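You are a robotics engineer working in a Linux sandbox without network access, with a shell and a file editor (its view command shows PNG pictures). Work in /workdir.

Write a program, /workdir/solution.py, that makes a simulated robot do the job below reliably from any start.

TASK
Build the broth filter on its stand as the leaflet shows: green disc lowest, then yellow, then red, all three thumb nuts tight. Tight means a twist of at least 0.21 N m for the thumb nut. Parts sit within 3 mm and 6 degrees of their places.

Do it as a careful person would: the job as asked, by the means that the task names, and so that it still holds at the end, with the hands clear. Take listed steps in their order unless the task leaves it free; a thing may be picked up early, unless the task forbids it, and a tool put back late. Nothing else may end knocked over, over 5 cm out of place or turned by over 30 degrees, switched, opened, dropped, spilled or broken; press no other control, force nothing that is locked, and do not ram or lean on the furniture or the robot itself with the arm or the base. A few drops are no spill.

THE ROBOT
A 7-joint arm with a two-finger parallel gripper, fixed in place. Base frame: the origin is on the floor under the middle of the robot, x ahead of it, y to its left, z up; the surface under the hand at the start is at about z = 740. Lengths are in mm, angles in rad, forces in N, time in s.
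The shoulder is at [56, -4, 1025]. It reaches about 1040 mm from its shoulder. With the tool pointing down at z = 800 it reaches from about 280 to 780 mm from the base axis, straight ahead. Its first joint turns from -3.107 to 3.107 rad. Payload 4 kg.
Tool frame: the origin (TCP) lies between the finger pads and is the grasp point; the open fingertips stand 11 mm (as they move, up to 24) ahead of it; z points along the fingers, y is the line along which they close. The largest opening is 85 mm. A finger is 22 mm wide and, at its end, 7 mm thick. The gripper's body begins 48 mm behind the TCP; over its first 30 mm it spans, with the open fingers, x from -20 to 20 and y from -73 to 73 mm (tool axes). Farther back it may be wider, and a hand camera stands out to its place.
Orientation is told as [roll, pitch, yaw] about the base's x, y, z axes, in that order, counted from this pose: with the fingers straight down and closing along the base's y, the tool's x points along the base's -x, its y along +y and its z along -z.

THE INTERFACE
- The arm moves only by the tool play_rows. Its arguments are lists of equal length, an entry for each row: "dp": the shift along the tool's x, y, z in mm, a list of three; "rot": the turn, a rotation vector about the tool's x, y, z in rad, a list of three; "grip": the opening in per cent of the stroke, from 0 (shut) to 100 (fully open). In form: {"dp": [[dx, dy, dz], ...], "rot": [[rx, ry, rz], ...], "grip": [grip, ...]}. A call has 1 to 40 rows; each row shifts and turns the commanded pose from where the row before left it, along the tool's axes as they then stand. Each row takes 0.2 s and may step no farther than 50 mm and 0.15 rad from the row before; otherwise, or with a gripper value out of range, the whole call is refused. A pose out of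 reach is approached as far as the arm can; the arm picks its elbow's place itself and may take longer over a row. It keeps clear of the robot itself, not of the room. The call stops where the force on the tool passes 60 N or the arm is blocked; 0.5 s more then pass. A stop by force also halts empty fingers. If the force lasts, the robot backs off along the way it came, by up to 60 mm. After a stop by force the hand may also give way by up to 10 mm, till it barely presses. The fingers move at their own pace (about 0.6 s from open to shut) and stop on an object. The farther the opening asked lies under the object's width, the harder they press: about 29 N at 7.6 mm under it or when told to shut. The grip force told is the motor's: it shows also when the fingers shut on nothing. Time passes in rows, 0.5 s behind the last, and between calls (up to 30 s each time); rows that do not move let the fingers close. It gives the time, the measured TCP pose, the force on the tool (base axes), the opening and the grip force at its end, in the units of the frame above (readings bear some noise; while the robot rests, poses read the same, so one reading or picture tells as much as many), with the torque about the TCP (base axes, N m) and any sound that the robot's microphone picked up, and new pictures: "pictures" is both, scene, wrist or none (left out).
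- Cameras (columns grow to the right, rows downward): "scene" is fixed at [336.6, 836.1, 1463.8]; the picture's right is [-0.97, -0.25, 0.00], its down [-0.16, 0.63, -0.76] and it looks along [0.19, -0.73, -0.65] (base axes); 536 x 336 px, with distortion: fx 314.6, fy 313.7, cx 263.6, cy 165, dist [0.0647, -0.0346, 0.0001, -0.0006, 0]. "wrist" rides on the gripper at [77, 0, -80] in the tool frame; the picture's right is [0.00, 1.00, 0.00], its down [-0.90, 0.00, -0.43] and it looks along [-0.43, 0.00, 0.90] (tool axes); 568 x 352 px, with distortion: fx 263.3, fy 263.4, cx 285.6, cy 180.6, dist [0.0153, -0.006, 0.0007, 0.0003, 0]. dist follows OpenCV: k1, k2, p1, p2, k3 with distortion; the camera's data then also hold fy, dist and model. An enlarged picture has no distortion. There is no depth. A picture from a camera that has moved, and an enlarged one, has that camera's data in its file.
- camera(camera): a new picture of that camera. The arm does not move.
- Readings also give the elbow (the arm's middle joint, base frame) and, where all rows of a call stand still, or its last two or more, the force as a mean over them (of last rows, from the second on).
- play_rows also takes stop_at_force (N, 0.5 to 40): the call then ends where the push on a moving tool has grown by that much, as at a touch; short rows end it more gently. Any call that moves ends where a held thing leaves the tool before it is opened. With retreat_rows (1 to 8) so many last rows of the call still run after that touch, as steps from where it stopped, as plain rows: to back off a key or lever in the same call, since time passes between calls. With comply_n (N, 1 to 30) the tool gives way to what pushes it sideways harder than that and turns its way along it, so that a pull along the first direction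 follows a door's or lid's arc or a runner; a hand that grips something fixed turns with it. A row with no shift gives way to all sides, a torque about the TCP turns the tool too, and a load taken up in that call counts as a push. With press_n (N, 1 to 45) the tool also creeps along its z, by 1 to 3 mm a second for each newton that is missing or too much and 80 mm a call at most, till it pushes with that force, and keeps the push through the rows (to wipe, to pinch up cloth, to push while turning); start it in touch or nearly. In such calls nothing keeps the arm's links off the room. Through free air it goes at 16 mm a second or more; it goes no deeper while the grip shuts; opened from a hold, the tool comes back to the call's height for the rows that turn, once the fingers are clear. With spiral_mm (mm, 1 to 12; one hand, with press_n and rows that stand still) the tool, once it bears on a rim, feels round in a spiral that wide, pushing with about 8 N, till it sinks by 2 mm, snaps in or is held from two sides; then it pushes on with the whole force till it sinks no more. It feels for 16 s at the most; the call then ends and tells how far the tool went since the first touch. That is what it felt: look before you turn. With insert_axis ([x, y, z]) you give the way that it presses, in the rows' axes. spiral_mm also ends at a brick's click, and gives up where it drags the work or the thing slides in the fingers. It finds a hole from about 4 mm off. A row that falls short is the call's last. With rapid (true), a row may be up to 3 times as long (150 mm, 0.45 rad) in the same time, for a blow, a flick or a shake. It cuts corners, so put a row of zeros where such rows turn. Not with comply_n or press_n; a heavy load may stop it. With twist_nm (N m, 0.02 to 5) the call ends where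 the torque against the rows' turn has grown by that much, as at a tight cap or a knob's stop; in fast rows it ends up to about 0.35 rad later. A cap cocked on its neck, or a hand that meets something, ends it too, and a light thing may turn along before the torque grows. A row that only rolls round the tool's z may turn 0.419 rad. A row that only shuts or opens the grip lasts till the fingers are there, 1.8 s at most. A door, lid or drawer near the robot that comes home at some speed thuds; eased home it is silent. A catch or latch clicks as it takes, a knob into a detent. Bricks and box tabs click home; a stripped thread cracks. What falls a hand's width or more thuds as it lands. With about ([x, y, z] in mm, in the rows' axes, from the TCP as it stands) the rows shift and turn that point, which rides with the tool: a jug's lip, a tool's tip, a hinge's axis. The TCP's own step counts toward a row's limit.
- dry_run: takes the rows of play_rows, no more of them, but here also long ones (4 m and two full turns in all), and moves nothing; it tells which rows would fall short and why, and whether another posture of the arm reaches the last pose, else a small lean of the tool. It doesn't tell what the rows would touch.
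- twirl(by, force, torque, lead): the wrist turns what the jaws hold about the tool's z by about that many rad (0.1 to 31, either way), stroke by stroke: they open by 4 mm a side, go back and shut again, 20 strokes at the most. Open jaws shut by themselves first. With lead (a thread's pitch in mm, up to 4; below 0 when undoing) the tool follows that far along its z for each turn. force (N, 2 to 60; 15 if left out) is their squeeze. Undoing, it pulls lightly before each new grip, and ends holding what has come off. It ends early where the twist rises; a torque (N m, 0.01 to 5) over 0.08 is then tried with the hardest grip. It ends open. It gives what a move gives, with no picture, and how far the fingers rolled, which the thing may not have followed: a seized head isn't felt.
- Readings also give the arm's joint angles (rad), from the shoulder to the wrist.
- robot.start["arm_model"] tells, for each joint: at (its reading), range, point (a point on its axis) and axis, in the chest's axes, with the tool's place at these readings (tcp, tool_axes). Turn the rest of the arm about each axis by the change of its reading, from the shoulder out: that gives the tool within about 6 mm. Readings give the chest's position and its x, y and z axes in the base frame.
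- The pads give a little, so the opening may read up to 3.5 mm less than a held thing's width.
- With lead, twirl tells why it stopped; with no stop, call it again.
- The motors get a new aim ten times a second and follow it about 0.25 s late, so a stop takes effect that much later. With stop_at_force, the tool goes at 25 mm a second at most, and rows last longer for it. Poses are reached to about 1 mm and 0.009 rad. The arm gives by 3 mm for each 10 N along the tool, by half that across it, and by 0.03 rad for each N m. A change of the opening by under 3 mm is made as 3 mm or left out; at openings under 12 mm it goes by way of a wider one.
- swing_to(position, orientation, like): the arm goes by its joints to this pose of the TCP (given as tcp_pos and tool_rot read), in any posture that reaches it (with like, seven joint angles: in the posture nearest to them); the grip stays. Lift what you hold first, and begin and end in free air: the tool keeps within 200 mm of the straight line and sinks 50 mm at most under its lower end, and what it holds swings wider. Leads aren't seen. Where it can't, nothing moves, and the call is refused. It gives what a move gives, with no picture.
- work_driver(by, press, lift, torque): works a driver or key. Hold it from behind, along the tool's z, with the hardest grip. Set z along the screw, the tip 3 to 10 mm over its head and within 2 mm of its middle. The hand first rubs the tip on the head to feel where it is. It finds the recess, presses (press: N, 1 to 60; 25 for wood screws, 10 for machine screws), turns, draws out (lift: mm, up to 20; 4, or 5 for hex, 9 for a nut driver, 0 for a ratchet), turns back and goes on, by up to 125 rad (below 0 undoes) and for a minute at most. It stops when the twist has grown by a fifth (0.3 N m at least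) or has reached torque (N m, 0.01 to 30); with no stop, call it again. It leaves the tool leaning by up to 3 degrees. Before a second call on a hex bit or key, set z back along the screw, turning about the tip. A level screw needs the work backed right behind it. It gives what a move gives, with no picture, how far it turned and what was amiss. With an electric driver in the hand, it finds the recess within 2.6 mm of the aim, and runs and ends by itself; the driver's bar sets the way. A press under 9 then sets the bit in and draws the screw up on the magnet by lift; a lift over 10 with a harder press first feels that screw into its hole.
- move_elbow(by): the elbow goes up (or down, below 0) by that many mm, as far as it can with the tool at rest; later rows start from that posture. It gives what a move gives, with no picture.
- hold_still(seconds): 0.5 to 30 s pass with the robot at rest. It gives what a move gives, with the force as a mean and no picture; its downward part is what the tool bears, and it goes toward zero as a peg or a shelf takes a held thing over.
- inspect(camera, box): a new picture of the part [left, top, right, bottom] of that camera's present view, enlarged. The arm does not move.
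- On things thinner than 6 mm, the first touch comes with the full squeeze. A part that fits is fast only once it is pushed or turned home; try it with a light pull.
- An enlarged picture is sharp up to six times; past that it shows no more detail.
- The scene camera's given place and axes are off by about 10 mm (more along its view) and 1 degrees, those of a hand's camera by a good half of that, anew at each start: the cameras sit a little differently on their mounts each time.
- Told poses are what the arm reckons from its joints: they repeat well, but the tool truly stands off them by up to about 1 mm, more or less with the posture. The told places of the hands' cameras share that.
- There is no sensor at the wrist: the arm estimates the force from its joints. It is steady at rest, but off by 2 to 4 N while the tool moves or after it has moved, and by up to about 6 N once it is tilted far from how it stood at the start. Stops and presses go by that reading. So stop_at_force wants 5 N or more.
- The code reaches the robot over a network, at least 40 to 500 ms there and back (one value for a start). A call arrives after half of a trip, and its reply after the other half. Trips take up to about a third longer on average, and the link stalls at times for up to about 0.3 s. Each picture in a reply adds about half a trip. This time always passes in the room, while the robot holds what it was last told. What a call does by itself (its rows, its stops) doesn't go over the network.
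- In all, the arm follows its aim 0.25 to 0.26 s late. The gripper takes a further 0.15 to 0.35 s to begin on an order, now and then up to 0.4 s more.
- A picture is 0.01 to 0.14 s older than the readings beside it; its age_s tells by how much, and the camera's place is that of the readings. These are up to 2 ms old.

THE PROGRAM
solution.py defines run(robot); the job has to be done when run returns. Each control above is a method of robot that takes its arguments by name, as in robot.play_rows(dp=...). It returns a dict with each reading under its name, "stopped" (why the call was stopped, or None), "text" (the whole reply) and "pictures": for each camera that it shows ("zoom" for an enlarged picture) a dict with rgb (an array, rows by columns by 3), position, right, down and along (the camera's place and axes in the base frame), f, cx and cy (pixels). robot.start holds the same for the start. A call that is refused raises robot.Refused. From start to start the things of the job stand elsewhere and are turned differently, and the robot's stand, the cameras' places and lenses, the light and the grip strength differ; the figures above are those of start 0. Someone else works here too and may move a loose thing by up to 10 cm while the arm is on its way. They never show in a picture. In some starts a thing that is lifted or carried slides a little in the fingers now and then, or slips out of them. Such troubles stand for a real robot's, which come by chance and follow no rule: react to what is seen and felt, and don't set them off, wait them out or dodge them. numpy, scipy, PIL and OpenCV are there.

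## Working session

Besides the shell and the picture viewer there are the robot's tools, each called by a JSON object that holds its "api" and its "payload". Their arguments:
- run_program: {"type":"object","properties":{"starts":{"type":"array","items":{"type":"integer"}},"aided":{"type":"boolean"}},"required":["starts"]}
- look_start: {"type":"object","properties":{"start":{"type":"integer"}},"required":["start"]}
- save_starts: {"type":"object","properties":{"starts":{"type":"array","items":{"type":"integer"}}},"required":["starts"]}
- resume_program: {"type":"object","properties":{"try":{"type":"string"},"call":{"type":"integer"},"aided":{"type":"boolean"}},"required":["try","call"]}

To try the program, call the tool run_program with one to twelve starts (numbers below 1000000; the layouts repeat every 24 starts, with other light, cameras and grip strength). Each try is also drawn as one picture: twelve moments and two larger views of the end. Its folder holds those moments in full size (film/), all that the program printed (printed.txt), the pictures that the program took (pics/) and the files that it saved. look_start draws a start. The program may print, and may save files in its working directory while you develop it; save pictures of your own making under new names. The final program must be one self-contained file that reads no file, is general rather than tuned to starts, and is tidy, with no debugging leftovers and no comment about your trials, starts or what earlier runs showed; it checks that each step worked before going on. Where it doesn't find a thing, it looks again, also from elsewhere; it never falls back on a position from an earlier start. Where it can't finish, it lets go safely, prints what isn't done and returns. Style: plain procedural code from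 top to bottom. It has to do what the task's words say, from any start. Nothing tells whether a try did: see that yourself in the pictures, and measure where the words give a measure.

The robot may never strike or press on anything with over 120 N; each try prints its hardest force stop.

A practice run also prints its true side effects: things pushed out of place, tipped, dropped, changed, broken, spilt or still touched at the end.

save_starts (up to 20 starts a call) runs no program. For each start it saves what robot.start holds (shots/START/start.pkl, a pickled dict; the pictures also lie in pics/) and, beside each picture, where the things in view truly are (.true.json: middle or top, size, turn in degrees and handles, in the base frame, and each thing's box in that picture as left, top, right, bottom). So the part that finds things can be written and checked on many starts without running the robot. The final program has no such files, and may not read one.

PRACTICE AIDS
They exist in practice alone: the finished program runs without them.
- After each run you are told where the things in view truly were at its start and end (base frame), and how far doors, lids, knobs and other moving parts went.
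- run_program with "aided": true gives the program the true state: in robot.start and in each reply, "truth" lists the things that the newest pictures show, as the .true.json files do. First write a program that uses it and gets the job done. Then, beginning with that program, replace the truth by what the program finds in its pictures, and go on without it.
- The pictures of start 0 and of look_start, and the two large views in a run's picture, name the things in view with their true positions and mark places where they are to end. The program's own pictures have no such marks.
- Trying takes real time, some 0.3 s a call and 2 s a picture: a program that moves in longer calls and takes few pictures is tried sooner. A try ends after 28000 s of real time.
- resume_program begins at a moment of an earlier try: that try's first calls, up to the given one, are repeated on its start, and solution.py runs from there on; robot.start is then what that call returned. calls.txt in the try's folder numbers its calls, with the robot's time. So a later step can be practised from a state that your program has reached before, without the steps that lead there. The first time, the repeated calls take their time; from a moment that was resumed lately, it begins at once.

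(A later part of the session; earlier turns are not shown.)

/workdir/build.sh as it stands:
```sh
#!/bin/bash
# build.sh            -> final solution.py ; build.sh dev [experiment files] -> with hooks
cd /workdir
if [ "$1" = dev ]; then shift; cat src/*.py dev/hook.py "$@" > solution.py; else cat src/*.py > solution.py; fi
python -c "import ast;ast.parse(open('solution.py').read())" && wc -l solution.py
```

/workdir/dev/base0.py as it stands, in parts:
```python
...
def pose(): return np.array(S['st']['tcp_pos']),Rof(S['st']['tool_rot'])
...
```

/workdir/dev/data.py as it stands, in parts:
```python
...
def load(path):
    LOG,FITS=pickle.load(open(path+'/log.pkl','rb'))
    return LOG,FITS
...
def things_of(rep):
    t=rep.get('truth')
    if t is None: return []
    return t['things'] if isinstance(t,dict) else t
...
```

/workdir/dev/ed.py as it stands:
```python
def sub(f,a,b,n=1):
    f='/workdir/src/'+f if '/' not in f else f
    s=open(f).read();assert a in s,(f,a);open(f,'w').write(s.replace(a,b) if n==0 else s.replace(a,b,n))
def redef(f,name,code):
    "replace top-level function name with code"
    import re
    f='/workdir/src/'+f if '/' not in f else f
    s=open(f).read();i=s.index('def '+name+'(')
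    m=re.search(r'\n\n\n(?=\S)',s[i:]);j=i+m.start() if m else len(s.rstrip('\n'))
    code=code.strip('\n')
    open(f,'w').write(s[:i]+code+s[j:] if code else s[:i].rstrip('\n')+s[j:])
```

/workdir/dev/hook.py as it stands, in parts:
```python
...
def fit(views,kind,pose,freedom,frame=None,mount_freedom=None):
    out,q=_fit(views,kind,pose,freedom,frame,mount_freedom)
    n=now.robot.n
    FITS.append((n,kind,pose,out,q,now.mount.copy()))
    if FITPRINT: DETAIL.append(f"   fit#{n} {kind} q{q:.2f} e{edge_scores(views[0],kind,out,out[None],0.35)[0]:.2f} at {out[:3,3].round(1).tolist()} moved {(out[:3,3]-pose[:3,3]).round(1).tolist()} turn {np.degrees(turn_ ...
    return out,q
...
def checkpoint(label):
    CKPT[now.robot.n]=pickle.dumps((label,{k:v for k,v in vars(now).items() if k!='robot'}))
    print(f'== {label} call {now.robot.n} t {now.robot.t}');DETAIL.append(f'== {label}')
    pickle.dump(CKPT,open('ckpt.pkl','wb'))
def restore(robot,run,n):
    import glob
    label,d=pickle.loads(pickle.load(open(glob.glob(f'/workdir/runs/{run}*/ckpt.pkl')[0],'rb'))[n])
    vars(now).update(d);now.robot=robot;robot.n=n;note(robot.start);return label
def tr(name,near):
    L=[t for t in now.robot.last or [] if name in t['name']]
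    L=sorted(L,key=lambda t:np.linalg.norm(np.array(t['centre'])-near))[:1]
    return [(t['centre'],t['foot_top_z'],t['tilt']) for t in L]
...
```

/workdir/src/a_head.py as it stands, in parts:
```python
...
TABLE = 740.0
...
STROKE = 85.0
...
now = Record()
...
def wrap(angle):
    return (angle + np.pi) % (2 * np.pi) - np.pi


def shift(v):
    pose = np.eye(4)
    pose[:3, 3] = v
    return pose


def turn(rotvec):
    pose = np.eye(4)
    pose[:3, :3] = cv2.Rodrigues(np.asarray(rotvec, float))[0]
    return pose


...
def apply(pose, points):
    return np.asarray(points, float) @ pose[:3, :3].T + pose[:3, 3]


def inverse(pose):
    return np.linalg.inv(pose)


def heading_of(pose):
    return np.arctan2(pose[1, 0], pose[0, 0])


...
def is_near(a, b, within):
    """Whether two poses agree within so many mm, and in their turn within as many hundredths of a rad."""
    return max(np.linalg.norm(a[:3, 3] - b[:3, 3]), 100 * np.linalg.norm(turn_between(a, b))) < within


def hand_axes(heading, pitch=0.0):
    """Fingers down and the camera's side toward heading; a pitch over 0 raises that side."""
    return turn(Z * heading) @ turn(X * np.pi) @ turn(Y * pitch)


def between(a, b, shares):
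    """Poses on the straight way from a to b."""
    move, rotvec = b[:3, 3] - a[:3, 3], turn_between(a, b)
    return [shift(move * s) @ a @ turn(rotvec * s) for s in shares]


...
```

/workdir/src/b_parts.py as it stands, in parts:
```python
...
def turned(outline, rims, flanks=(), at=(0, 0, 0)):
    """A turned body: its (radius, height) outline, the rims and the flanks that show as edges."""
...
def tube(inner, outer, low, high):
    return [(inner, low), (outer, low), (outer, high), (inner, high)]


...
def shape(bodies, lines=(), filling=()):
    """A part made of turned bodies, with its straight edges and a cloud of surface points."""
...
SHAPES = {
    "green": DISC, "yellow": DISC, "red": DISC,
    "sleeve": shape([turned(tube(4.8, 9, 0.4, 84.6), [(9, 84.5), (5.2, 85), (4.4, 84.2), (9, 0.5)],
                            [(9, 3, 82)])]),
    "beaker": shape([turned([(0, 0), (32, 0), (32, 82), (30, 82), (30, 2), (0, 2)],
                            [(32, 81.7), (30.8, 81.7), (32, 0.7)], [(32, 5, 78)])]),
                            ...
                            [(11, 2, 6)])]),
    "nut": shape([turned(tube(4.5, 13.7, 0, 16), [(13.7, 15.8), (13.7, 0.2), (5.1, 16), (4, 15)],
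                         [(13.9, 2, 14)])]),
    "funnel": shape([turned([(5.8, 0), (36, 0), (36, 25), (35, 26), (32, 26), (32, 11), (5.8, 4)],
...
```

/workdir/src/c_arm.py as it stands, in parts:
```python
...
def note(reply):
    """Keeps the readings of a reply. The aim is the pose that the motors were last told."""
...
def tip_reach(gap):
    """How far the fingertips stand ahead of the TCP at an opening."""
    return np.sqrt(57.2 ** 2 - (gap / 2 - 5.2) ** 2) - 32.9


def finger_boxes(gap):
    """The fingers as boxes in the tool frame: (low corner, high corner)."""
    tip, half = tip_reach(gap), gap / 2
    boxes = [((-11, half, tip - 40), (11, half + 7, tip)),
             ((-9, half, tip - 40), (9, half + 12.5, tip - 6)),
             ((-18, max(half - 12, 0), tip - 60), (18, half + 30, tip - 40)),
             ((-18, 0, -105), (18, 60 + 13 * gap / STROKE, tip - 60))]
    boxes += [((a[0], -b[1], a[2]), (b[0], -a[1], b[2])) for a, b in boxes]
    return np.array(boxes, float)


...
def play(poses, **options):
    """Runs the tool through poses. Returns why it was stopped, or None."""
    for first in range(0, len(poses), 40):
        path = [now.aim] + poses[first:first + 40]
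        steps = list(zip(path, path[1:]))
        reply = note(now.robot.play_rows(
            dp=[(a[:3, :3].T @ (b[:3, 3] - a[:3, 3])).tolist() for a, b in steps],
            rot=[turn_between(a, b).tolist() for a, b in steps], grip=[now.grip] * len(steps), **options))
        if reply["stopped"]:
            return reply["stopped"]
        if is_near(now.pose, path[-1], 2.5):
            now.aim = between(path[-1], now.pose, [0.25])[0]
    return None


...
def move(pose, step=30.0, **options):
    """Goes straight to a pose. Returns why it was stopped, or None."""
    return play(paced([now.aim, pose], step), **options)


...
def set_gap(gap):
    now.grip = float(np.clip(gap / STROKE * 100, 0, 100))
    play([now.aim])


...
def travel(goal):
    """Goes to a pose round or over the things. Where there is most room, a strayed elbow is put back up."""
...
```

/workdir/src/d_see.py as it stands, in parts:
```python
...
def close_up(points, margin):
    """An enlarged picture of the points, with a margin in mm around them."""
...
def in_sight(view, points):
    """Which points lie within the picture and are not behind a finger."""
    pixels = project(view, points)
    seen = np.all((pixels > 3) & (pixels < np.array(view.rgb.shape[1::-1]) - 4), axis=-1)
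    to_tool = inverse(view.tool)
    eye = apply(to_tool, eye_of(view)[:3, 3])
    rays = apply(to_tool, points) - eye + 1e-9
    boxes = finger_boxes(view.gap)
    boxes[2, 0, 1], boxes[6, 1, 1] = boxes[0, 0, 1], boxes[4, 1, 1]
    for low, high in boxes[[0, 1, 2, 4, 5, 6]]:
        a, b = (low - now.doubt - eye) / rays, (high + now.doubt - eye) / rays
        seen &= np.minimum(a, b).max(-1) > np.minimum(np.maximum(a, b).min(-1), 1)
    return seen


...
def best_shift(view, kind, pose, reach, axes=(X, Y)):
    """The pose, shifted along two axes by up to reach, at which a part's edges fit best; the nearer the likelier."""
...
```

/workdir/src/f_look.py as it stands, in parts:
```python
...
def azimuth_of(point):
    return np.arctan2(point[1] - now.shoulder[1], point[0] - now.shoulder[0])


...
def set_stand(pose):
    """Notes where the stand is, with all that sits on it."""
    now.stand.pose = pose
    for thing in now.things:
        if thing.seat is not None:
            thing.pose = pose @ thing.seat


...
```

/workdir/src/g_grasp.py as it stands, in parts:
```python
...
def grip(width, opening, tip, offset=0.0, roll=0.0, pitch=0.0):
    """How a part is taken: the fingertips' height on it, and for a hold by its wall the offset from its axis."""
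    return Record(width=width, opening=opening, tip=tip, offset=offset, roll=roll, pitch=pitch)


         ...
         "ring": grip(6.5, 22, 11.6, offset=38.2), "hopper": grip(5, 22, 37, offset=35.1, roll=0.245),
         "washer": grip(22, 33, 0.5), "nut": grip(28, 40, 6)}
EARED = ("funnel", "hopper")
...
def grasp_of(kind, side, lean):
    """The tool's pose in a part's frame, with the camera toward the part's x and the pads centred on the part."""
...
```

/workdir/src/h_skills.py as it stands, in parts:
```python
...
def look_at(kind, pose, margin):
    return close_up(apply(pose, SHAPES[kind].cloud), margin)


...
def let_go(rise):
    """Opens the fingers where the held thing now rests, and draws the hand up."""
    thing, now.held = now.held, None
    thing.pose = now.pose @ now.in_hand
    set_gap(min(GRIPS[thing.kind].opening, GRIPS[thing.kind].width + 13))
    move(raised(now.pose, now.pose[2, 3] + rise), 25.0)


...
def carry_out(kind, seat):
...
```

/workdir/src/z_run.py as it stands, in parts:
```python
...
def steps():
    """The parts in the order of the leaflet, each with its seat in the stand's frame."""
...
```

```bash
cd /workdir && python - <<'E'
exec(open('/workdir/dev/data.py').read())
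np.set_printoptions(precision=2,suppress=True)
LOG,F=load('/workdir/runs/025_start0')
for n,name,kw,rep,p in LOG:
    if name=='play_rows' and 332<n<346:
        note(rep);print(n,rep['time_s'],len(kw['dp']),np.array(kw['rot']).sum(0),rep['joint angles'],rep['tcp_pos'],round(rep['tool_rot'][2],2),rep['wrist_torque'][2],(rep['stopped'] or '')[:30],[l[:70] for l in rep['text'].split('\n') if 'reach' in l or 'short' in l])
E
```

```text
333 576.2 1 [-0.    0.02  0.  ] [0.075, 0.529, 0.173, 1.155, -0.099, 1.47, -1.26] [584.0, -5.2, 1043.8] 1.8 -0.16  []
334 577.6 4 [-0.  0.  0.] [0.075, 0.532, 0.173, 1.176, -0.099, 1.443, -1.258] [584.1, -5.2, 1035.2] 1.8 -0.17  []
335 579.4 10 [0.   0.   3.86] [0.457, 0.642, 0.939, 1.192, -0.513, 1.552, -1.895] [583.4, -4.7, 1036.2] 0.85 -0.14 stopped in row 3: the torque g []
336 580.6 1 [0. 0. 0.] [0.457, 0.642, 0.939, 1.192, -0.511, 1.55, -1.897] [583.4, -4.8, 1035.1] 0.85 -0.15  []
337 581.5 1 [ 0.   0.  -0.3] [0.344, 0.583, 0.682, 1.187, -0.365, 1.497, -1.7] [583.1, -5.2, 1035.5] 1.16 -0.21  []
338 585.8 18 [ 0.02 -0.    2.11] [0.581, 1.122, 1.948, 1.223, -1.236, 2.049, -3.063] [583.2, -4.2, 1031.4] -0.73 -0.15  ['out of reach, approached as far as the arm can: row 17 (row 17: joint ']
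339 586.8 1 [0. 0. 0.] [0.583, 1.122, 1.946, 1.222, -1.234, 2.049, -3.061] [583.2, -3.7, 1031.7] -0.73 -0.12  []
340 587.6 11 [0.  0.  4.4] [0.583, 1.122, 1.948, 1.223, -1.234, 2.047, -3.061] [583.2, -3.7, 1031.7] -0.73 -0.11  ['out of reach, approached as far as the arm can: row 1 (row 1: joint 6,']
341 589.1 1 [0. 0. 0.] [0.583, 1.121, 1.948, 1.225, -1.232, 2.047, -3.061] [582.3, -4.5, 1031.4] -0.73 -0.17  []
342 589.9 3 [0.   0.   0.86] [0.585, 1.122, 1.948, 1.229, -1.23, 2.046, -3.06] [581.7, -4.8, 1031.0] -0.73 -0.15  ['out of reach, approached as far as the arm can: row 1 (row 1: joint 6,']
343 590.9 3 [0.01 0.   0.22] [0.588, 1.122, 1.951, 1.244, -1.23, 2.04, -3.065] [580.4, -5.5, 1030.4] -0.75 -0.1  ['out of reach, approached as far as the arm can: row 2 (row 2: joint 6,']
344 592.2 1 [0. 0. 0.] [0.59, 1.121, 1.95, 1.243, -1.236, 2.04, -3.067] [582.2, -3.6, 1030.9] -0.74 -0.17  []
345 593.0 11 [0.  0.  4.4] [0.59, 1.121, 1.95, 1.244, -1.234, 2.039, -3.065] [582.1, -3.6, 1030.9] -0.74 -0.21  ['out of reach, approached as far as the arm can: row 1 (row 1: joint 6,']
```

```bash
cd /workdir && cat > dev/e9.py <<'E'
OFF=np.zeros(3)
def tq(r): return round(float(np.array(r['wrist_torque'])@now.pose[:3,2]),2)
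def roll(angle,sink,rate=0.2,**o):
    n=int(np.ceil(abs(angle)/rate));a=now.aim
    r=note(now.robot.play_rows(dp=[[0,0,sink/n]]*n,rot=[[0,0,angle/n]]*n,grip=[now.grip]*n,**o))
    if not r['stopped']: now.aim=between(a@shift(Z*sink)@turn(Z*angle),now.pose,[.25])[0]
    return r
def tighten(thing,seat):
    rod=now.stand.pose@shift(seat[:3,3]);h=(now.pose@now.in_hand)[2,3]-rod[2,3]
    az=azimuth_of(rod[:3,3])
    def at(h,q7): return rod@shift(Z*(h+7+tip_reach(28)))@turn(-Z*heading_of(rod))@hand_axes(az+q7)
    r=roll(1.0,0.2);h-=0.2;q=wrap(heading_of(now.pose)-az)
    for i in range(20):
        set_gap(34)
        r0=roll(q-1.7,0,0.25);q3=now.joints[2]
        move(at(h,1.7));set_gap(0)
        r=roll(3.4,0.68,twist_nm=0.12);q=wrap(heading_of(now.pose)-az)
        did=1.7-q
        h-=did*0.2
        print(f's{i} h{h:.1f} did{did:.1f} tq{tq(r0)},{tq(r)} F{now.force} q3={q3:.2f},{now.joints[2]:.2f}',(r['stopped'] or '')[11:18])
        if h<-0.5 or (r['stopped'] and h<2): break
    let_go(30);thing.seat=seat;set_stand(now.stand.pose)
    v=look_at('nut',thing.pose,10);p,qq=fit([v],'nut',thing.pose,[.5,.5,2,0,0,0]);print('seen h',p[2,3]-thing.pose[2,3],qq,tr('nut',now.pose[:3,3]),tr('hopper',now.pose[:3,3]))
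def experiment(robot):
    np.set_printoptions(precision=1,suppress=True)
    restore(robot,'025_start0',318)
    for i in range(16,17): checkpoint(i);carry_out(*steps()[i])
    checkpoint(17)
E
sed -i 's/and .stop_at_force. not in kw else/and "stop_at_force" not in kw and "twist_nm" not in kw else/' dev/hook.py
./build.sh dev dev/e9.py
```

```text
1375 solution.py
```

{"api": "resume_program", "payload": {"try": "025_start0", "call": 318, "aided": true}}

```text
start 0: the program ran to its end; ended at 744 s after 100 calls; force stops 0; side effects: none; picture: runs/026_start0/film.png
truly, at the start (base frame, mm): filter stand middle [581.0, 57.0, 874.0], turned -178.0 degrees; steel beaker middle [401.0, 19.0, 781.0], turned 17.0 degrees; funnel plate middle [416.0, -136.0, 753.0], turned -86.0 degrees; seal ring middle [370.0, 211.0, 749.0], turned 172.0 degrees; fine filter disc middle [498.0, 454.0, 753.0], turned -90.0 degrees; seal ring middle [510.0, 344.0, 749.0], turned -98.0 degrees; medium filter disc middle [486.0, 243.0, 753.0], turned -90.0 degrees; seal ring middle [394.0, 429.0, 749.0], turned -101.0 degrees; coarse filter disc middle [644.0, 214.0, 753.0], turned -175.0 degrees; seal ring middle [666.0, 464.0, 749.0], turned -105.0 degrees; filter hopper middle [611.0, -128.0, 769.0], turned -87.0 degrees; long sleeve middle [401.0, -345.0, 794.0], turned -96.0 degrees; thick washer middle [516.0, -463.0, 744.0], turned 78.0 degrees; long sleeve middle [455.0, -351.0, 794.0], turned -96.0 degrees; thick washer middle [392.0, -419.0, 744.0], turned -171.0 degrees; long sleeve middle [510.0, -357.0, 794.0], turned -96.0 degrees
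truly, at the end (base frame, mm): filter stand middle [581.0, 56.0, 874.0], turned -178.0 degrees; steel beaker middle [581.0, 71.0, 799.0], turned -10.0 degrees; funnel plate middle [597.0, 82.0, 862.0], turned -58.0 degrees; seal ring middle [582.0, 72.0, 876.0], turned 106.0 degrees; fine filter disc middle [582.0, 72.0, 891.0], turned -77.0 degrees; seal ring middle [582.0, 71.0, 934.0], turned -95.0 degrees; medium filter disc middle [583.0, 71.0, 920.0], turned -147.0 degrees; seal ring middle [583.0, 72.0, 905.0], turned -119.0 degrees; coarse filter disc middle [582.0, 71.0, 949.0], turned 148.0 degrees; seal ring middle [581.0, 71.0, 963.0], turned -13.0 degrees; filter hopper middle [597.0, 81.0, 994.0], turned -57.0 degrees; thick washer middle [645.0, 112.0, 992.0], turned 51.0 degrees; long sleeve middle [644.0, 112.0, 806.0], turned -84.0 degrees; thick washer middle [584.0, -5.0, 990.0], turned 44.0 degrees; long sleeve middle [513.0, 107.0, 806.0], turned -83.0 degrees; thick washer middle [513.0, 106.0, 992.0], turned -33.0 degrees
== 16 call 318 t 554.0
nut entry -4.6 False [-1.4 -1.2  0.7] 28.1
nut height 9.1 False [-1.4 -1.2  0.7] 28.1
s0 h8.2 did3.4 tq0.09,0.15 F[-1.1  1.5 -2. ] q3=-0.61,0.16 
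s1 h7.8 did2.1 tq0.13,0.25 F[-2.2  0.4  0.7] q3=-0.65,-0.17 row 12:
s2 h7.1 did3.4 tq0.11,0.14 F[-3.  -0.9 -0.1] q3=-0.69,0.08 
s3 h6.5 did3.4 tq0.12,0.13 F[-4.6 -0.3  1. ] q3=-0.71,0.05 
s4 h6.3 did0.6 tq0.14,0.14 F[-3.2  0.8  0. ] q3=-0.75,-0.62 row 4: 
s5 h5.7 did3.4 tq0.07,0.22 F[-1.3 -1.1 -1. ] q3=-0.76,0.01 
s6 h5.0 did3.4 tq0.11,0.09 F[-0.3 -3.3  1.8] q3=-0.78,0.00 
s7 h4.3 did3.4 tq0.17,0.14 F[-2.7  1.1 -2. ] q3=-0.85,-0.06 
s8 h4.2 did0.6 tq0.22,0.2 F[-1.7  0.2  0.5] q3=-0.88,-0.73 row 4: 
s9 h4.1 did0.5 tq0.21,0.11 F[-2.8 -1.2  2.7] q3=-0.85,-0.72 row 3: 
s10 h4.1 did0.2 tq0.17,0.18 F[-0.7  0.5  0.5] q3=-0.87,-0.81 row 3: 
s11 h3.4 did3.4 tq0.14,0.02 F[-4.6 -0.8  0.8] q3=-0.85,-0.06 
s12 h2.7 did3.4 tq0.05,0.11 F[-4.4 -3.2 -0.6] q3=-0.89,-0.09 
s13 h2.0 did3.4 tq0.06,0.15 F[-3.8 -2.9 -0.2] q3=-0.93,-0.14 
s14 h1.3 did3.4 tq0.14,0.12 F[-5.1 -3.2 -0.1] q3=-0.96,-0.17 
s15 h1.2 did0.6 tq0.15,0.15 F[-1.8  0.   0.6] q3=-1.01,-0.86 row 4: 
seen h 0.3780462568869325 0.23731177561484013 [([584.0, -4.0, 1002.0], [994.0, 1010.0], 0)] [([597.0, 81.0, 994.0], [964.0, 1025.0], 1)]
== 17 call 418 t 744.2
cpu 3 calls 101
```

```bash
cd /workdir && cat > dev/e9.py <<'E'
OFF=np.zeros(3)
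def tq(r): return round(float(np.array(r['wrist_torque'])@now.pose[:3,2]),2)
def roll(angle,sink,rate=0.2,**o):
    n=int(np.ceil(abs(angle)/rate));a=now.aim
    r=note(now.robot.play_rows(dp=[[0,0,sink/n]]*n,rot=[[0,0,angle/n]]*n,grip=[now.grip]*n,**o))
    if not r['stopped']: now.aim=between(a@shift(Z*sink)@turn(Z*angle),now.pose,[.25])[0]
    return r
def at(seat,h,q7):
    rod=now.stand.pose@shift(seat[:3,3]);az=azimuth_of(rod[:3,3])
    return rod@shift(Z*(h+7+tip_reach(28)))@turn(-Z*heading_of(rod))@hand_axes(az+q7)
def seen(thing,h):
    p=now.stand.pose@shift(Z*h)@thing.seat
    v=look_at('nut',p,10);p=best_shift(v,'nut',p,5,(Z,now.pose[:3,1]*.2));p,qq=fit([v],'nut',p,[0,1,2,0,0,0],shift(p[:3,3])@turn(Z*heading_of(now.pose)))
    return p[2,3]-(now.stand.pose@thing.seat)[2,3],qq
def tighten(thing,seat):
    h=(now.pose@now.in_hand)[2,3]-(now.stand.pose@seat)[2,3];az=azimuth_of((now.stand.pose@seat)[:3,3])
    r=roll(1.0,0.24);h-=0.24;q=wrap(heading_of(now.pose)-az);now.held=None;thing.seat=seat;set_stand(now.stand.pose)
    for i in range(20):
        set_gap(34)
        r0=roll(q-1.7,0,0.25)
        move(at(seat,h,1.7))
        if i%2==0: print(f' s{i} h{h:.1f} seen %.1f q%.2f'%seen(thing,h),[t[1] for t in tr('nut',now.pose[:3,3])])
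        if h<1.0: break
        set_gap(0);a=min(3.4,(h-0.8)/0.24)
        r=roll(a,a*.24,twist_nm=0.3);q=wrap(heading_of(now.pose)-az)
        h-=(1.7-q)*0.24
        if r['stopped']: print('stop',i,tq(r))
    move(shift(Z*30)@now.aim)
def experiment(robot):
    np.set_printoptions(precision=1,suppress=True)
    restore(robot,'026_start0',418)
    for i in range(17,19): checkpoint(i);carry_out(*steps()[i])
    checkpoint(19)
    for rnd in range(3):
      for nut in things_of('nut'):
        now.grip=34/.85
        travel(at(nut.seat,30,1.0));h,_=seen(nut,0);move(at(nut.seat,0,1.0),8);set_gap(0)
        T=[tq(roll(0.4,0.1,0.1)) for _ in range(5)]
        set_gap(34);print(rnd,f'h{h:.1f}',T,'open',tq(now.robot.hold_still(seconds=.5)),now.force);move(at(nut.seat,30,-1.0))
      now.robot.camera(camera='wrist');print(tr('hopper',now.pose[:3,3]),tr('stand',now.pose[:3,3]))
      checkpoint(20+rnd)
E
./build.sh dev dev/e9.py
```

```text
1388 solution.py
```

{"api": "resume_program", "payload": {"try": "026_start0", "call": 418, "aided": true}}

```text
start 0: the program ran to its end; ended at 1254 s after 289 calls; force stops 0; side effects: none; picture: runs/027_start0/film.png
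truly, at the start (base frame, mm): filter stand middle [581.0, 57.0, 874.0], turned -178.0 degrees; steel beaker middle [401.0, 19.0, 781.0], turned 17.0 degrees; funnel plate middle [416.0, -136.0, 753.0], turned -86.0 degrees; seal ring middle [370.0, 211.0, 749.0], turned 172.0 degrees; fine filter disc middle [498.0, 454.0, 753.0], turned -90.0 degrees; seal ring middle [510.0, 344.0, 749.0], turned -98.0 degrees; medium filter disc middle [486.0, 243.0, 753.0], turned -90.0 degrees; seal ring middle [394.0, 429.0, 749.0], turned -101.0 degrees; coarse filter disc middle [644.0, 214.0, 753.0], turned -175.0 degrees; seal ring middle [666.0, 464.0, 749.0], turned -105.0 degrees; filter hopper middle [611.0, -128.0, 769.0], turned -87.0 degrees; long sleeve middle [401.0, -345.0, 794.0], turned -96.0 degrees; thick washer middle [516.0, -463.0, 744.0], turned 78.0 degrees; long sleeve middle [455.0, -351.0, 794.0], turned -96.0 degrees; thick washer middle [392.0, -419.0, 744.0], turned -171.0 degrees; long sleeve middle [510.0, -357.0, 794.0], turned -96.0 degrees
truly, at the end (base frame, mm): filter stand middle [674.0, 27.0, 874.0], turned -133.0 degrees; steel beaker middle [663.0, 38.0, 799.0], turned 35.0 degrees; funnel plate middle [666.0, 57.0, 862.0], turned -13.0 degrees; seal ring middle [662.0, 37.0, 876.0], turned 152.0 degrees; fine filter disc middle [661.0, 36.0, 891.0], turned -29.0 degrees; seal ring middle [661.0, 38.0, 934.0], turned -46.0 degrees; medium filter disc middle [661.0, 37.0, 920.0], turned -97.0 degrees; seal ring middle [661.0, 37.0, 905.0], turned -70.0 degrees; coarse filter disc middle [660.0, 38.0, 949.0], turned -165.0 degrees; seal ring middle [661.0, 38.0, 963.0], turned 33.0 degrees; filter hopper middle [666.0, 56.0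, 994.0], turned -13.0 degrees; thick washer middle [679.0, 111.0, 992.0], turned 101.0 degrees; long sleeve middle [679.0, 111.0, 806.0], turned -40.0 degrees; long sleeve middle [590.0, 15.0, 806.0], turned -39.0 degrees; thick washer middle [590.0, 14.0, 992.0], turned -56.0 degrees; thumb nut middle [719.0, -14.0, 1002.0], turned 160.0 degrees
== 17 call 418 t 744.3
nut entry -3.1 False [-2.9 -0.2  2.3] 28.1
nut height 10.6 False [-2.9 -0.2  2.3] 28.1
 s0 h10.3 seen 7.4 q0.45 [[994.0, 1010.0]]
 s2 h8.7 seen 6.5 q0.45 [[994.0, 1010.0]]
 s4 h7.1 seen 5.7 q0.41 [[994.0, 1010.0]]
 s6 h5.4 seen 4.3 q0.32 [[994.0, 1010.0]]
 s8 h3.8 seen -1.5 q0.34 [[994.0, 1011.0]]
 s10 h2.2 seen -2.5 q0.24 [[994.0, 1010.0]]
 s12 h0.8 seen -4.2 q0.26 [[994.0, 1010.0]]
== 18 call 506 t 920.4
nut entry -4.3 False [-2.   1.1  1. ] 26.7
nut height 9.4 False [-2.   1.1  1. ] 26.7
 s0 h9.2 seen 4.3 q0.08 [[994.0, 1010.0]]
 s2 h7.6 seen 9.4 q0.09 [[994.0, 1010.0]]
 s4 h5.9 seen 10.1 q0.07 [[994.0, 1010.0]]
 s6 h4.3 seen 7.1 q0.09 [[994.0, 1010.0]]
 s8 h2.7 seen 7.8 q0.11 [[994.0, 1010.0]]
 s10 h1.0 seen 5.4 q0.09 [[994.0, 1010.0]]
== 19 call 588 t 1073.3
0 h3.1 [0.12, 0.23, 0.2, 0.24, 0.21] open 0.17 [-2.1 -3.   1. ]
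0 h2.6 [0.19, 0.23, 0.12, 0.11, 0.18] open 0.14 [-3.4  1.6  0.9]
0 h-4.0 [0.14, 0.13, 0.22, 0.21, 0.21] open 0.2 [-3.5  0.7  1.5]
[([667.0, 56.0, 994.0], [964.0, 1025.0], 1)] [([674.0, 27.0, 874.0], [740.0, 1008.0], 0)]
== 20 call 629 t 1136.8
1 h2.1 [0.24, 0.18, 0.19, 0.21, 0.19] open 0.29 [-1.1 -3.3  1.4]
1 h2.4 [0.17, 0.2, 0.22, 0.14, 0.2] open 0.13 [-6.  -0.2  0.2]
1 h4.1 [0.2, 0.19, 0.2, 0.12, 0.29] open 0.3 [-1.6  0.8  1.2]
[([666.0, 56.0, 994.0], [964.0, 1025.0], 1)] [([674.0, 27.0, 874.0], [740.0, 1008.0], 0)]
== 21 call 668 t 1195.4
2 h2.5 [0.18, 0.18, 0.27, 0.23, 0.25] open 0.29 [-3.1 -1.2  0.3]
2 h2.4 [0.21, 0.14, 0.26, 0.29, 0.2] open 0.15 [-4.7  0.2  0.1]
2 h-0.9 [0.16, 0.3, 0.19, 0.18, 0.18] open 0.18 [-4.3 -0.3  0.3]
[([666.0, 56.0, 994.0], [964.0, 1025.0], 1)] [([674.0, 27.0, 874.0], [740.0, 1008.0], 0)]
== 22 call 707 t 1253.6
cpu 13 calls 290
```

```bash
cd /workdir && python dev/ov.py 027_start0 3 0.9 | head -1 | cut -c1-400; python - <<'E'
exec(open('/workdir/dev/data.py').read())
np.set_printoptions(precision=2,suppress=True)
LOG,F=load('/workdir/runs/027_start0')
last=None
for n,name,kw,rep,p in LOG:
    s=[(t['centre'][:2],t['yaw']) for t in things_of(rep) if 'stand' in t['name']]
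    if s and s!=last: print('stand',n,s);last=s
    if name=='play_rows' and 478<n<508: print(n,len(kw['dp']),round(np.array(kw['rot']).sum(0)[2],1),rep['tcp_pos'],rep['contact_force'],rep['wrist_torque'][2],rep['finger_gap'],rep['joint angles'][2::2],(rep['stopped'] or '')[:30])
E
```

```text
[(0, 'star'), (422, 'insp'), (424, 'insp'), (428, 'insp'), (430, 'insp'), (432, 'insp'), (439, 'insp'), (450, 'insp'), (461, 'insp'), (472, 'insp'), (483, 'insp'), (494, 'insp'), (505, 'insp'), (510, 'insp'), (512, 'insp'), (516, 'insp'), (518, 'insp'), (520, 'insp'), (527, 'insp'), (538, 'insp'), (549, 'insp'), (560, 'insp'), (571, 'insp'), (582, 'insp'), (592, 'insp'), (606, 'insp'), (618, 'insp
stand 0 [([581.0, 56.0], -178.0)]
stand 469 [([581.0, 57.0], -178.0)]
stand 474 [([584.0, 53.0], 178.0)]
stand 475 [([587.0, 53.0], 178.0)]
stand 476 [([587.0, 57.0], -180.0)]
stand 477 [([585.0, 57.0], -180.0)]
stand 478 [([583.0, 57.0], -180.0)]
479 17 3.4 [643.3, 110.8, 1031.0] [6.8, 3.5, 3.2] -0.03 27.1 [-0.108, 0.073, -1.724] 
stand 480 [([588.0, 57.0], -180.0)]
480 1 0.0 [647.9, 111.3, 1028.4] [3.8, 0.0, -2.1] -0.2 35.3 [-0.106, 0.075, -1.716] 
stand 481 [([582.0, 61.0], -175.0)]
481 14 -3.4 [639.8, 114.3, 1030.6] [3.8, 8.3, 2.1] -0.32 34.3 [-0.785, 0.545, 1.412] 
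stand 482 [([581.0, 61.0], -174.0)]
482 1 0.0 [638.8, 114.6, 1031.0] [4.4, 8.8, 1.2] -0.28 34.6 [-0.785, 0.543, 1.417] 
stand 484 [([579.0, 63.0], -174.0)]
484 1 0.0 [639.6, 113.5, 1030.3] [6.9, 8.2, 3.0] -0.18 28.1 [-0.787, 0.541, 1.417] 
stand 485 [([583.0, 54.0], 178.0)]
485 17 3.4 [641.6, 115.7, 1034.3] [10.5, 9.2, 6.3] 0.0 27.1 [-0.112, 0.072, -1.74] 
stand 486 [([588.0, 54.0], 178.0)]
486 1 0.0 [646.4, 115.8, 1031.1] [5.0, 0.8, -2.4] -0.12 35.3 [-0.113, 0.073, -1.726] 
stand 487 [([675.0, 25.0], -131.0)]
487 14 -3.4 [635.6, 109.9, 1028.2] [-4.1, 0.8, 2.0] -0.16 34.3 [-0.819, 0.574, 1.403] 
488 1 0.0 [635.7, 107.3, 1027.5] [-3.4, 2.6, 4.8] -0.12 34.3 [-0.817, 0.569, 1.401] 
489 1 0.0 [636.1, 105.4, 1024.5] [-2.7, 1.1, 1.1] -0.18 0.0 [-0.812, 0.574, 1.391] 
490 17 3.4 [636.8, 105.9, 1025.3] [-1.9, -1.1, -0.4] -0.17 0.0 [-0.103, 0.075, -1.754] 
491 1 0.0 [635.5, 106.0, 1025.3] [-5.0, -1.2, 1.6] -0.02 33.7 [-0.103, 0.075, -1.756] 
492 14 -3.4 [636.4, 104.2, 1026.3] [-4.3, -0.8, 3.4] -0.15 34.0 [-0.848, 0.597, 1.414] 
493 1 -0.0 [642.8, 111.7, 1027.4] [-6.3, -1.6, 0.1] -0.15 34.6 [-0.852, 0.597, 1.41] 
495 1 0.0 [644.1, 112.0, 1027.4] [-3.3, 0.6, 0.5] -0.23 0.0 [-0.848, 0.597, 1.405] 
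496 17 3.4 [644.3, 112.2, 1027.6] [-1.4, 0.0, 1.2] -0.14 0.0 [-0.176, 0.122, -1.77] 
stand 497 [([675.0, 27.0], -132.0)]
497 1 0.0 [643.0, 112.9, 1027.7] [-5.0, 0.4, 0.8] -0.14 34.3 [-0.178, 0.122, -1.768] 
498 14 -3.4 [644.3, 108.0, 1029.1] [-3.8, -3.4, 3.1] -0.27 34.3 [-0.887, 0.634, 1.398] 
499 1 0.0 [645.2, 108.9, 1029.0] [-1.6, -4.4, 5.9] -0.27 34.3 [-0.885, 0.632, 1.4] 
500 1 0.0 [644.6, 112.8, 1025.2] [-1.5, 0.1, 0.5] -0.18 0.0 [-0.883, 0.63, 1.389] 
501 12 2.3 [644.5, 112.6, 1025.6] [-4.0, 0.3, -1.0] -0.22 0.0 [-0.436, 0.297, -0.747] 
502 1 0.0 [644.5, 112.7, 1025.6] [-3.6, -0.4, -1.1] -0.24 34.0 [-0.438, 0.298, -0.738] 
503 10 -2.3 [644.5, 111.2, 1028.4] [-3.5, -1.1, 4.7] -0.21 34.6 [-0.908, 0.646, 1.396] 
504 1 0.0 [644.1, 111.3, 1028.6] [-5.3, -1.2, 6.0] -0.22 34.6 [-0.906, 0.644, 1.391] 
506 1 0.0 [644.0, 112.3, 1054.8] [-1.9, 0.9, 0.6] -0.13 34.0 [-0.894, 0.639, 1.421] 
507 12 1.2 [639.3, -33.6, 1091.5] [-1.7, 0.1, 0.4] -0.2 39.9 [-0.719, 0.494, 0.522] 
stand 602 [([674.0, 27.0], -132.0)]
stand 680 [([674.0, 27.0], -133.0)]
```

```bash
cd /workdir && python dev/ov.py 027_start0 3 0.9 422:nut 424 439:nut 450:nut 461:nut 472:nut 483:nut 494 592
```

```text
(no output)
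```

View /tmp/m.png

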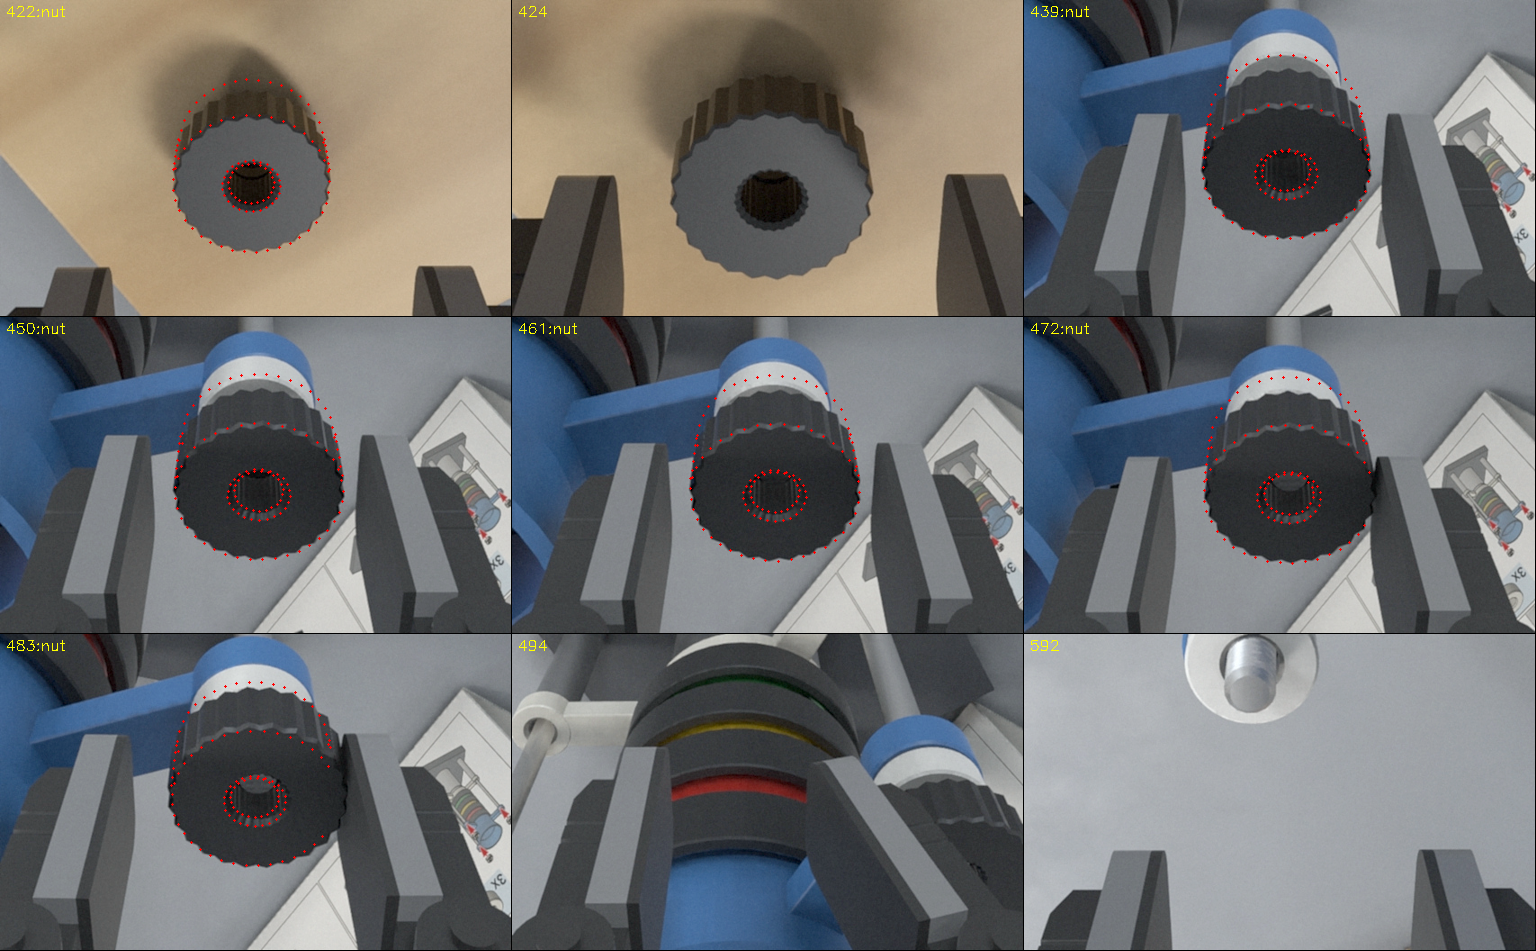

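```bash
cd /workdir
python - <<'E'
exec(open('/workdir/dev/ed.py').read())
redef('c_arm.py','finger_boxes','''
def mirrored(boxes):
    return np.array(boxes + [((a[0], -b[1], a[2]), (b[0], -a[1], b[2])) for a, b in boxes], float)


def finger_outline(gap):
    """What the camera sees of the fingers, as boxes in the tool frame: (low corner, high corner)."""
    tip, half = tip_reach(gap), gap / 2
    return mirrored([((-11, half, tip - 40), (11, half + 7, tip)), ((-9, half, tip - 40), (9, half + 12.5, tip - 6)),
                     ((-18, half, tip - 60), (18, half + 30, tip - 40))])


def finger_boxes(gap):
    """The room that the fingers take, whose backs widen like wedges."""
    tip, half = tip_reach(gap), gap / 2
    return mirrored([((-11, half, tip - 40), (11, half + 7, tip))]
                    + [((-9, half, tip - 40), (9, half + back, tip - up)) for up, back in ((6, 15), (15, 20), (27, 26))]
                    + [((-18, max(half - 12, 0), tip - 60), (18, half + 30, tip - 40)),
                       ((-18, 0, -105), (18, 60 + 13 * gap / STROKE, tip - 60))])
''')
sub('d_see.py','''    boxes = finger_boxes(view.gap)
    boxes[2, 0, 1], boxes[6, 1, 1] = boxes[0, 0, 1], boxes[4, 1, 1]
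    for low, high in boxes[[0, 1, 2, 4, 5, 6]]:
''','''    for low, high in finger_outline(view.gap):
''')
sub('c_arm.py','''        if is_near(now.pose, path[-1], 2.5):
            now.aim = between(path[-1], now.pose, [0.25])[0]
''','''        if "out of reach" not in reply["text"]:
            lag = np.linalg.norm(now.pose[:3, 3] - path[-1][:3, 3])
            now.aim = between(path[-1], now.pose, [0.3 / max(1.2, lag)])[0] if lag < 12 else now.pose
''')
sub('b_parts.py','''shape([turned(tube(4.5, 13.7, 0, 16), [(13.7, 15.8), (13.7, 0.2), (5.1, 16), (4, 15)],
                         [(13.9, 2, 14)])]),''','''shape([turned([(4.5, 0), (8, 0), (8, 5), (13.7, 5), (13.7, 16), (4.5, 16)],
                         [(13.6, 15.7), (13.6, 5.2), (5.1, 16), (4, 15), (8, 0.3)], [(13.9, 6, 15)])]),''')
sub('g_grasp.py','grip(28, 40, 6)','grip(28, 40, 6.5)')
redef('h_skills.py','tighten','''
def wrench_pose(nut, swivel, rise=0.0):
    """The tool's pose on a nut on its rod; at no swivel both fingers are as far from the hopper as can be."""
    rod = now.stand.pose @ shift(nut.seat[:3, 3])
    heading = np.arctan2(nut.seat[1, 3], nut.seat[0, 3])
    if np.cos(heading_of(rod) + heading - azimuth_of(rod[:3, 3])) < 0:
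        heading += np.pi
    return rod @ turn(Z * (heading + swivel)) @ shift(Z * rise) @ grasp_of("nut", 1, 0)


def sight_nut(nut, reach):
    """Measures anew where the stand is and how high a nut is on its rod."""
    hopper = things_of("hopper")[0]
    view = close_up(np.vstack([apply(t.pose, SHAPES[t.kind].cloud) for t in (nut, hopper)]), 4)
    pose, quality = fit([view], "hopper", best_shift(view, "hopper", hopper.pose, 3), [2, 2, 0, 0, 0, 0.02])
    set_stand(pose @ inverse(hopper.seat))
    across = now.pose[:3, 1]
    pose = best_shift(view, "nut", nut.pose, reach, (Z, across * 1.5 / reach))
    pose, q2 = fit([view], "nut", pose, [0, 1, 2, 0, 0, 0], shift(pose[:3, 3]) @ turn(Z * heading_of(now.pose)))
    print(f"  nut reckoned {nut.seat[2, 3]:.1f} seen {pose[2, 3] - TABLE:.1f} q{quality:.2f} {q2:.2f}", now.stand.pose[:2, 3], [t[1] for t in tr("nut", now.pose[:3, 3])])
    nut.seat[2, 3] = pose[2, 3] - now.stand.pose[2, 3]


def stroke(nut, twist):
    """Takes a nut on its rod and turns it on. Tells whether it held against that twist."""
    move(wrench_pose(nut, SWIVEL))
    set_gap(0)
    stopped = move(wrench_pose(nut, -SWIVEL, -2 * SWIVEL * LEAD), twist_nm=twist)
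    nut.seat[2, 3] -= LEAD * wrap(heading_of(wrench_pose(nut, SWIVEL)) - heading_of(now.pose))
    set_stand(now.stand.pose)
    if stopped or np.abs(now.force).max() > 6 or not 25 < now.gap < 30:
        print("   stroke", bool(stopped), now.force, now.gap)
    set_gap(36)
    return bool(stopped)


SWIVEL, LEAD = 0.75, 1.5 / (2 * np.pi)


def tighten(nut, seat):
    rod = now.stand.pose @ seat
    move(rod @ shift(-Z * LEAD) @ turn(-Z) @ inverse(rod) @ now.aim, twist_nm=0.4)
    nut.seat = shift(Z * ((now.pose @ now.in_hand)[2, 3] - rod[2, 3])) @ seat
    let_go(16)
    set_stand(now.stand.pose)
    move(wrench_pose(nut, SWIVEL, 16))
    sight_nut(nut, 4)
    move(wrench_pose(nut, SWIVEL))
    for _ in range(8):
        count = min(7, int((nut.seat[2, 3] - seat[2, 3] - 0.6) / (2 * SWIVEL * LEAD)))
        if count < 1:
            break
        for _ in range(count):
            stroke(nut, 0.4)
        move(wrench_pose(nut, 0))
        sight_nut(nut, 2.5)
    move(shift(Z * 30) @ now.aim)
''')
E
cat > dev/e9.py <<'E'
OFF=np.zeros(3)
def tq(r): return round(float(np.array(r['wrist_torque'])@now.pose[:3,2]),2)
def experiment(robot):
    np.set_printoptions(precision=1,suppress=True)
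    restore(robot,'025_start0',318)
    for i in range(16,19): checkpoint(i);carry_out(*steps()[i])
    checkpoint(19)
    now.robot.camera(camera='wrist');print(tr('hopper',now.pose[:3,3]),tr('stand',now.pose[:3,3]))
E
./build.sh dev dev/e9.py
```

```text
1410 solution.py
```

{"api": "resume_program", "payload": {"try": "025_start0", "call": 318, "aided": true}}

```text
start 0: the program ran to its end; ended at 1148 s after 408 calls; force stops 0; side effects: bf nut2 is still touched; picture: runs/028_start0/film.png
truly, at the start (base frame, mm): filter stand middle [581.0, 57.0, 874.0], turned -178.0 degrees; steel beaker middle [401.0, 19.0, 781.0], turned 17.0 degrees; funnel plate middle [416.0, -136.0, 753.0], turned -86.0 degrees; seal ring middle [370.0, 211.0, 749.0], turned 172.0 degrees; fine filter disc middle [498.0, 454.0, 753.0], turned -90.0 degrees; seal ring middle [510.0, 344.0, 749.0], turned -98.0 degrees; medium filter disc middle [486.0, 243.0, 753.0], turned -90.0 degrees; seal ring middle [394.0, 429.0, 749.0], turned -101.0 degrees; coarse filter disc middle [644.0, 214.0, 753.0], turned -175.0 degrees; seal ring middle [666.0, 464.0, 749.0], turned -105.0 degrees; filter hopper middle [611.0, -128.0, 769.0], turned -87.0 degrees; long sleeve middle [401.0, -345.0, 794.0], turned -96.0 degrees; thick washer middle [516.0, -463.0, 744.0], turned 78.0 degrees; long sleeve middle [455.0, -351.0, 794.0], turned -96.0 degrees; thick washer middle [392.0, -419.0, 744.0], turned -171.0 degrees; long sleeve middle [510.0, -357.0, 794.0], turned -96.0 degrees
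truly, at the end (base frame, mm): filter stand middle [522.0, 149.0, 874.0], turned -173.0 degrees; steel beaker middle [520.0, 165.0, 799.0], turned -6.0 degrees; funnel plate middle [535.0, 177.0, 862.0], turned -53.0 degrees; seal ring middle [519.0, 166.0, 876.0], turned 106.0 degrees; fine filter disc middle [520.0, 166.0, 891.0], turned -76.0 degrees; seal ring middle [522.0, 167.0, 934.0], turned -101.0 degrees; medium filter disc middle [521.0, 167.0, 920.0], turned -151.0 degrees; seal ring middle [521.0, 166.0, 905.0], turned -120.0 degrees; coarse filter disc middle [521.0, 166.0, 948.0], turned 153.0 degrees; seal ring middle [521.0, 165.0, 963.0], turned 9.0 degrees; filter hopper middle [535.0, 177.0, 993.0], turned -53.0 degrees; long sleeve middle [528.0, 89.0, 806.0], turned 81.0 degrees; thick washer middle [581.0, 210.0, 990.0], turned 36.0 degrees; long sleeve middle [582.0, 210.0, 806.0], turned -81.0 degrees; thick washer middle [529.0, 89.0, 990.0], turned 38.0 degrees; long sleeve middle [451.0, 195.0, 806.0], turned -79.0 degrees
ke False [-1.9  1.   0.4] 0.0
   stroke False [-2.8 -0.5  1.3] 0.0
   stroke False [-1.6 -0.6  1. ] 0.0
   stroke False [-1.3  0.2 -0.6] 0.0
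   stroke False [-2.5  1.5  3.1] 0.0
   stroke False [1.1 2.9 3.2] 0.0
  nut reckoned 263.2 seen 260.0 q0.25 0.49 [578.2  69.1] [[995.0, 1011.0]]
   stroke False [1.3 1.  2.5] 0.0
   stroke False [-0.5  1.6  1.5] 0.0
   stroke False [0.5 1.6 3.3] 0.0
   stroke False [-1.   1.4  0.8] 0.0
   stroke False [-0.6  2.8  0.6] 0.0
   stroke False [-1.7  1.3  1.2] 0.0
   stroke False [-1.4  1.3  0.2] 0.0
  nut reckoned 262.3 seen 259.5 q0.22 0.43 [575.7  70.6] [[995.0, 1011.0]]
   stroke False [-1.3  0.9  0.6] 0.0
   stroke False [-1.3  1.1  1.5] 0.0
   stroke False [-2.1  0.  -0.6] 0.0
   stroke False [-1.3  1.8  1. ] 0.0
   stroke False [-2.1 -1.3  1.5] 0.0
   stroke False [-2.5  0.7  1.8] 0.0
   stroke False [-1.9  0.3  1.2] 0.0
  nut reckoned 261.7 seen 262.3 q0.23 0.22 [574.6  71.1] []
   stroke False [-1.7  1.3  1.7] 0.0
   stroke False [-1.7  1.2  1.2] 0.0
   stroke False [-3.2 -0.2  0.6] 0.0
   stroke False [-0.9  1.6  1.8] 0.0
   stroke False [-2.5  0.2  0.6] 0.0
   stroke False [-0.4  0.3  0.8] 0.0
   stroke False [-2.1 -0.4 -0.5] 0.0
  nut reckoned 264.5 seen 265.0 q0.26 0.31 [573.7  71.6] []
   stroke False [-0.2  1.   1.1] 0.0
   stroke False [-1.2  1.3  0.7] 0.0
   stroke False [-1.6  0.7  2.1] 0.0
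   stroke False [-0.5 -1.3  1.1] 0.0
   stroke False [-1.   1.3  1. ] 0.0
   stroke False [-1.5  1.1 -1.8] 0.0
   stroke False [-2.2  1.7  0.9] 0.0
  nut reckoned 267.3 seen 264.2 q0.26 0.23 [573.3  72.2] []
   stroke False [-0.9  0.3  0.7] 0.0
   stroke False [-1.3  0.   1.1] 0.0
   stroke False [-2.3 -1.1  0.9] 0.0
   stroke False [-1.4 -0.7  1.3] 0.0
   stroke False [-0.4  0.4  2.3] 0.0
   stroke False [-2.2  1.1  0.6] 0.0
   stroke False [-1.   1.5  1. ] 0.0
  nut reckoned 266.5 seen 266.9 q0.26 0.29 [572.8  72.6] []
   stroke False [-1.7  0.1  1.5] 0.0
   stroke False [-2.6  0.   1.1] 0.0
   stroke False [-3.5  1.6  1.8] 0.0
   stroke False [-2.7 -0.8  0.5] 0.0
   stroke False [-1.8  0.7  2.3] 0.0
   stroke False [-1.5  0.8  1.5] 0.0
   stroke False [-2.1  0.   1.4] 0.0
  nut reckoned 269.2 seen 272.0 q0.27 0.20 [572.8  72.7] []
== 18 call 708 t 1091.2
nut entry 7.9 True [-3.7 -1.4  2.5] 27.1
spiral None 7.3 [-0.1  3.8 21. ] [-1.8 -3.1  9.2]
nut height 21.0 True [-1.8 -3.1  9.2] 27.1
Trouble('the nut did not go down to its seat') ['run:1384', 'experiment:1408', 'carry_out:1303', 'seat_held:1236']
cpu 15 calls 409
```

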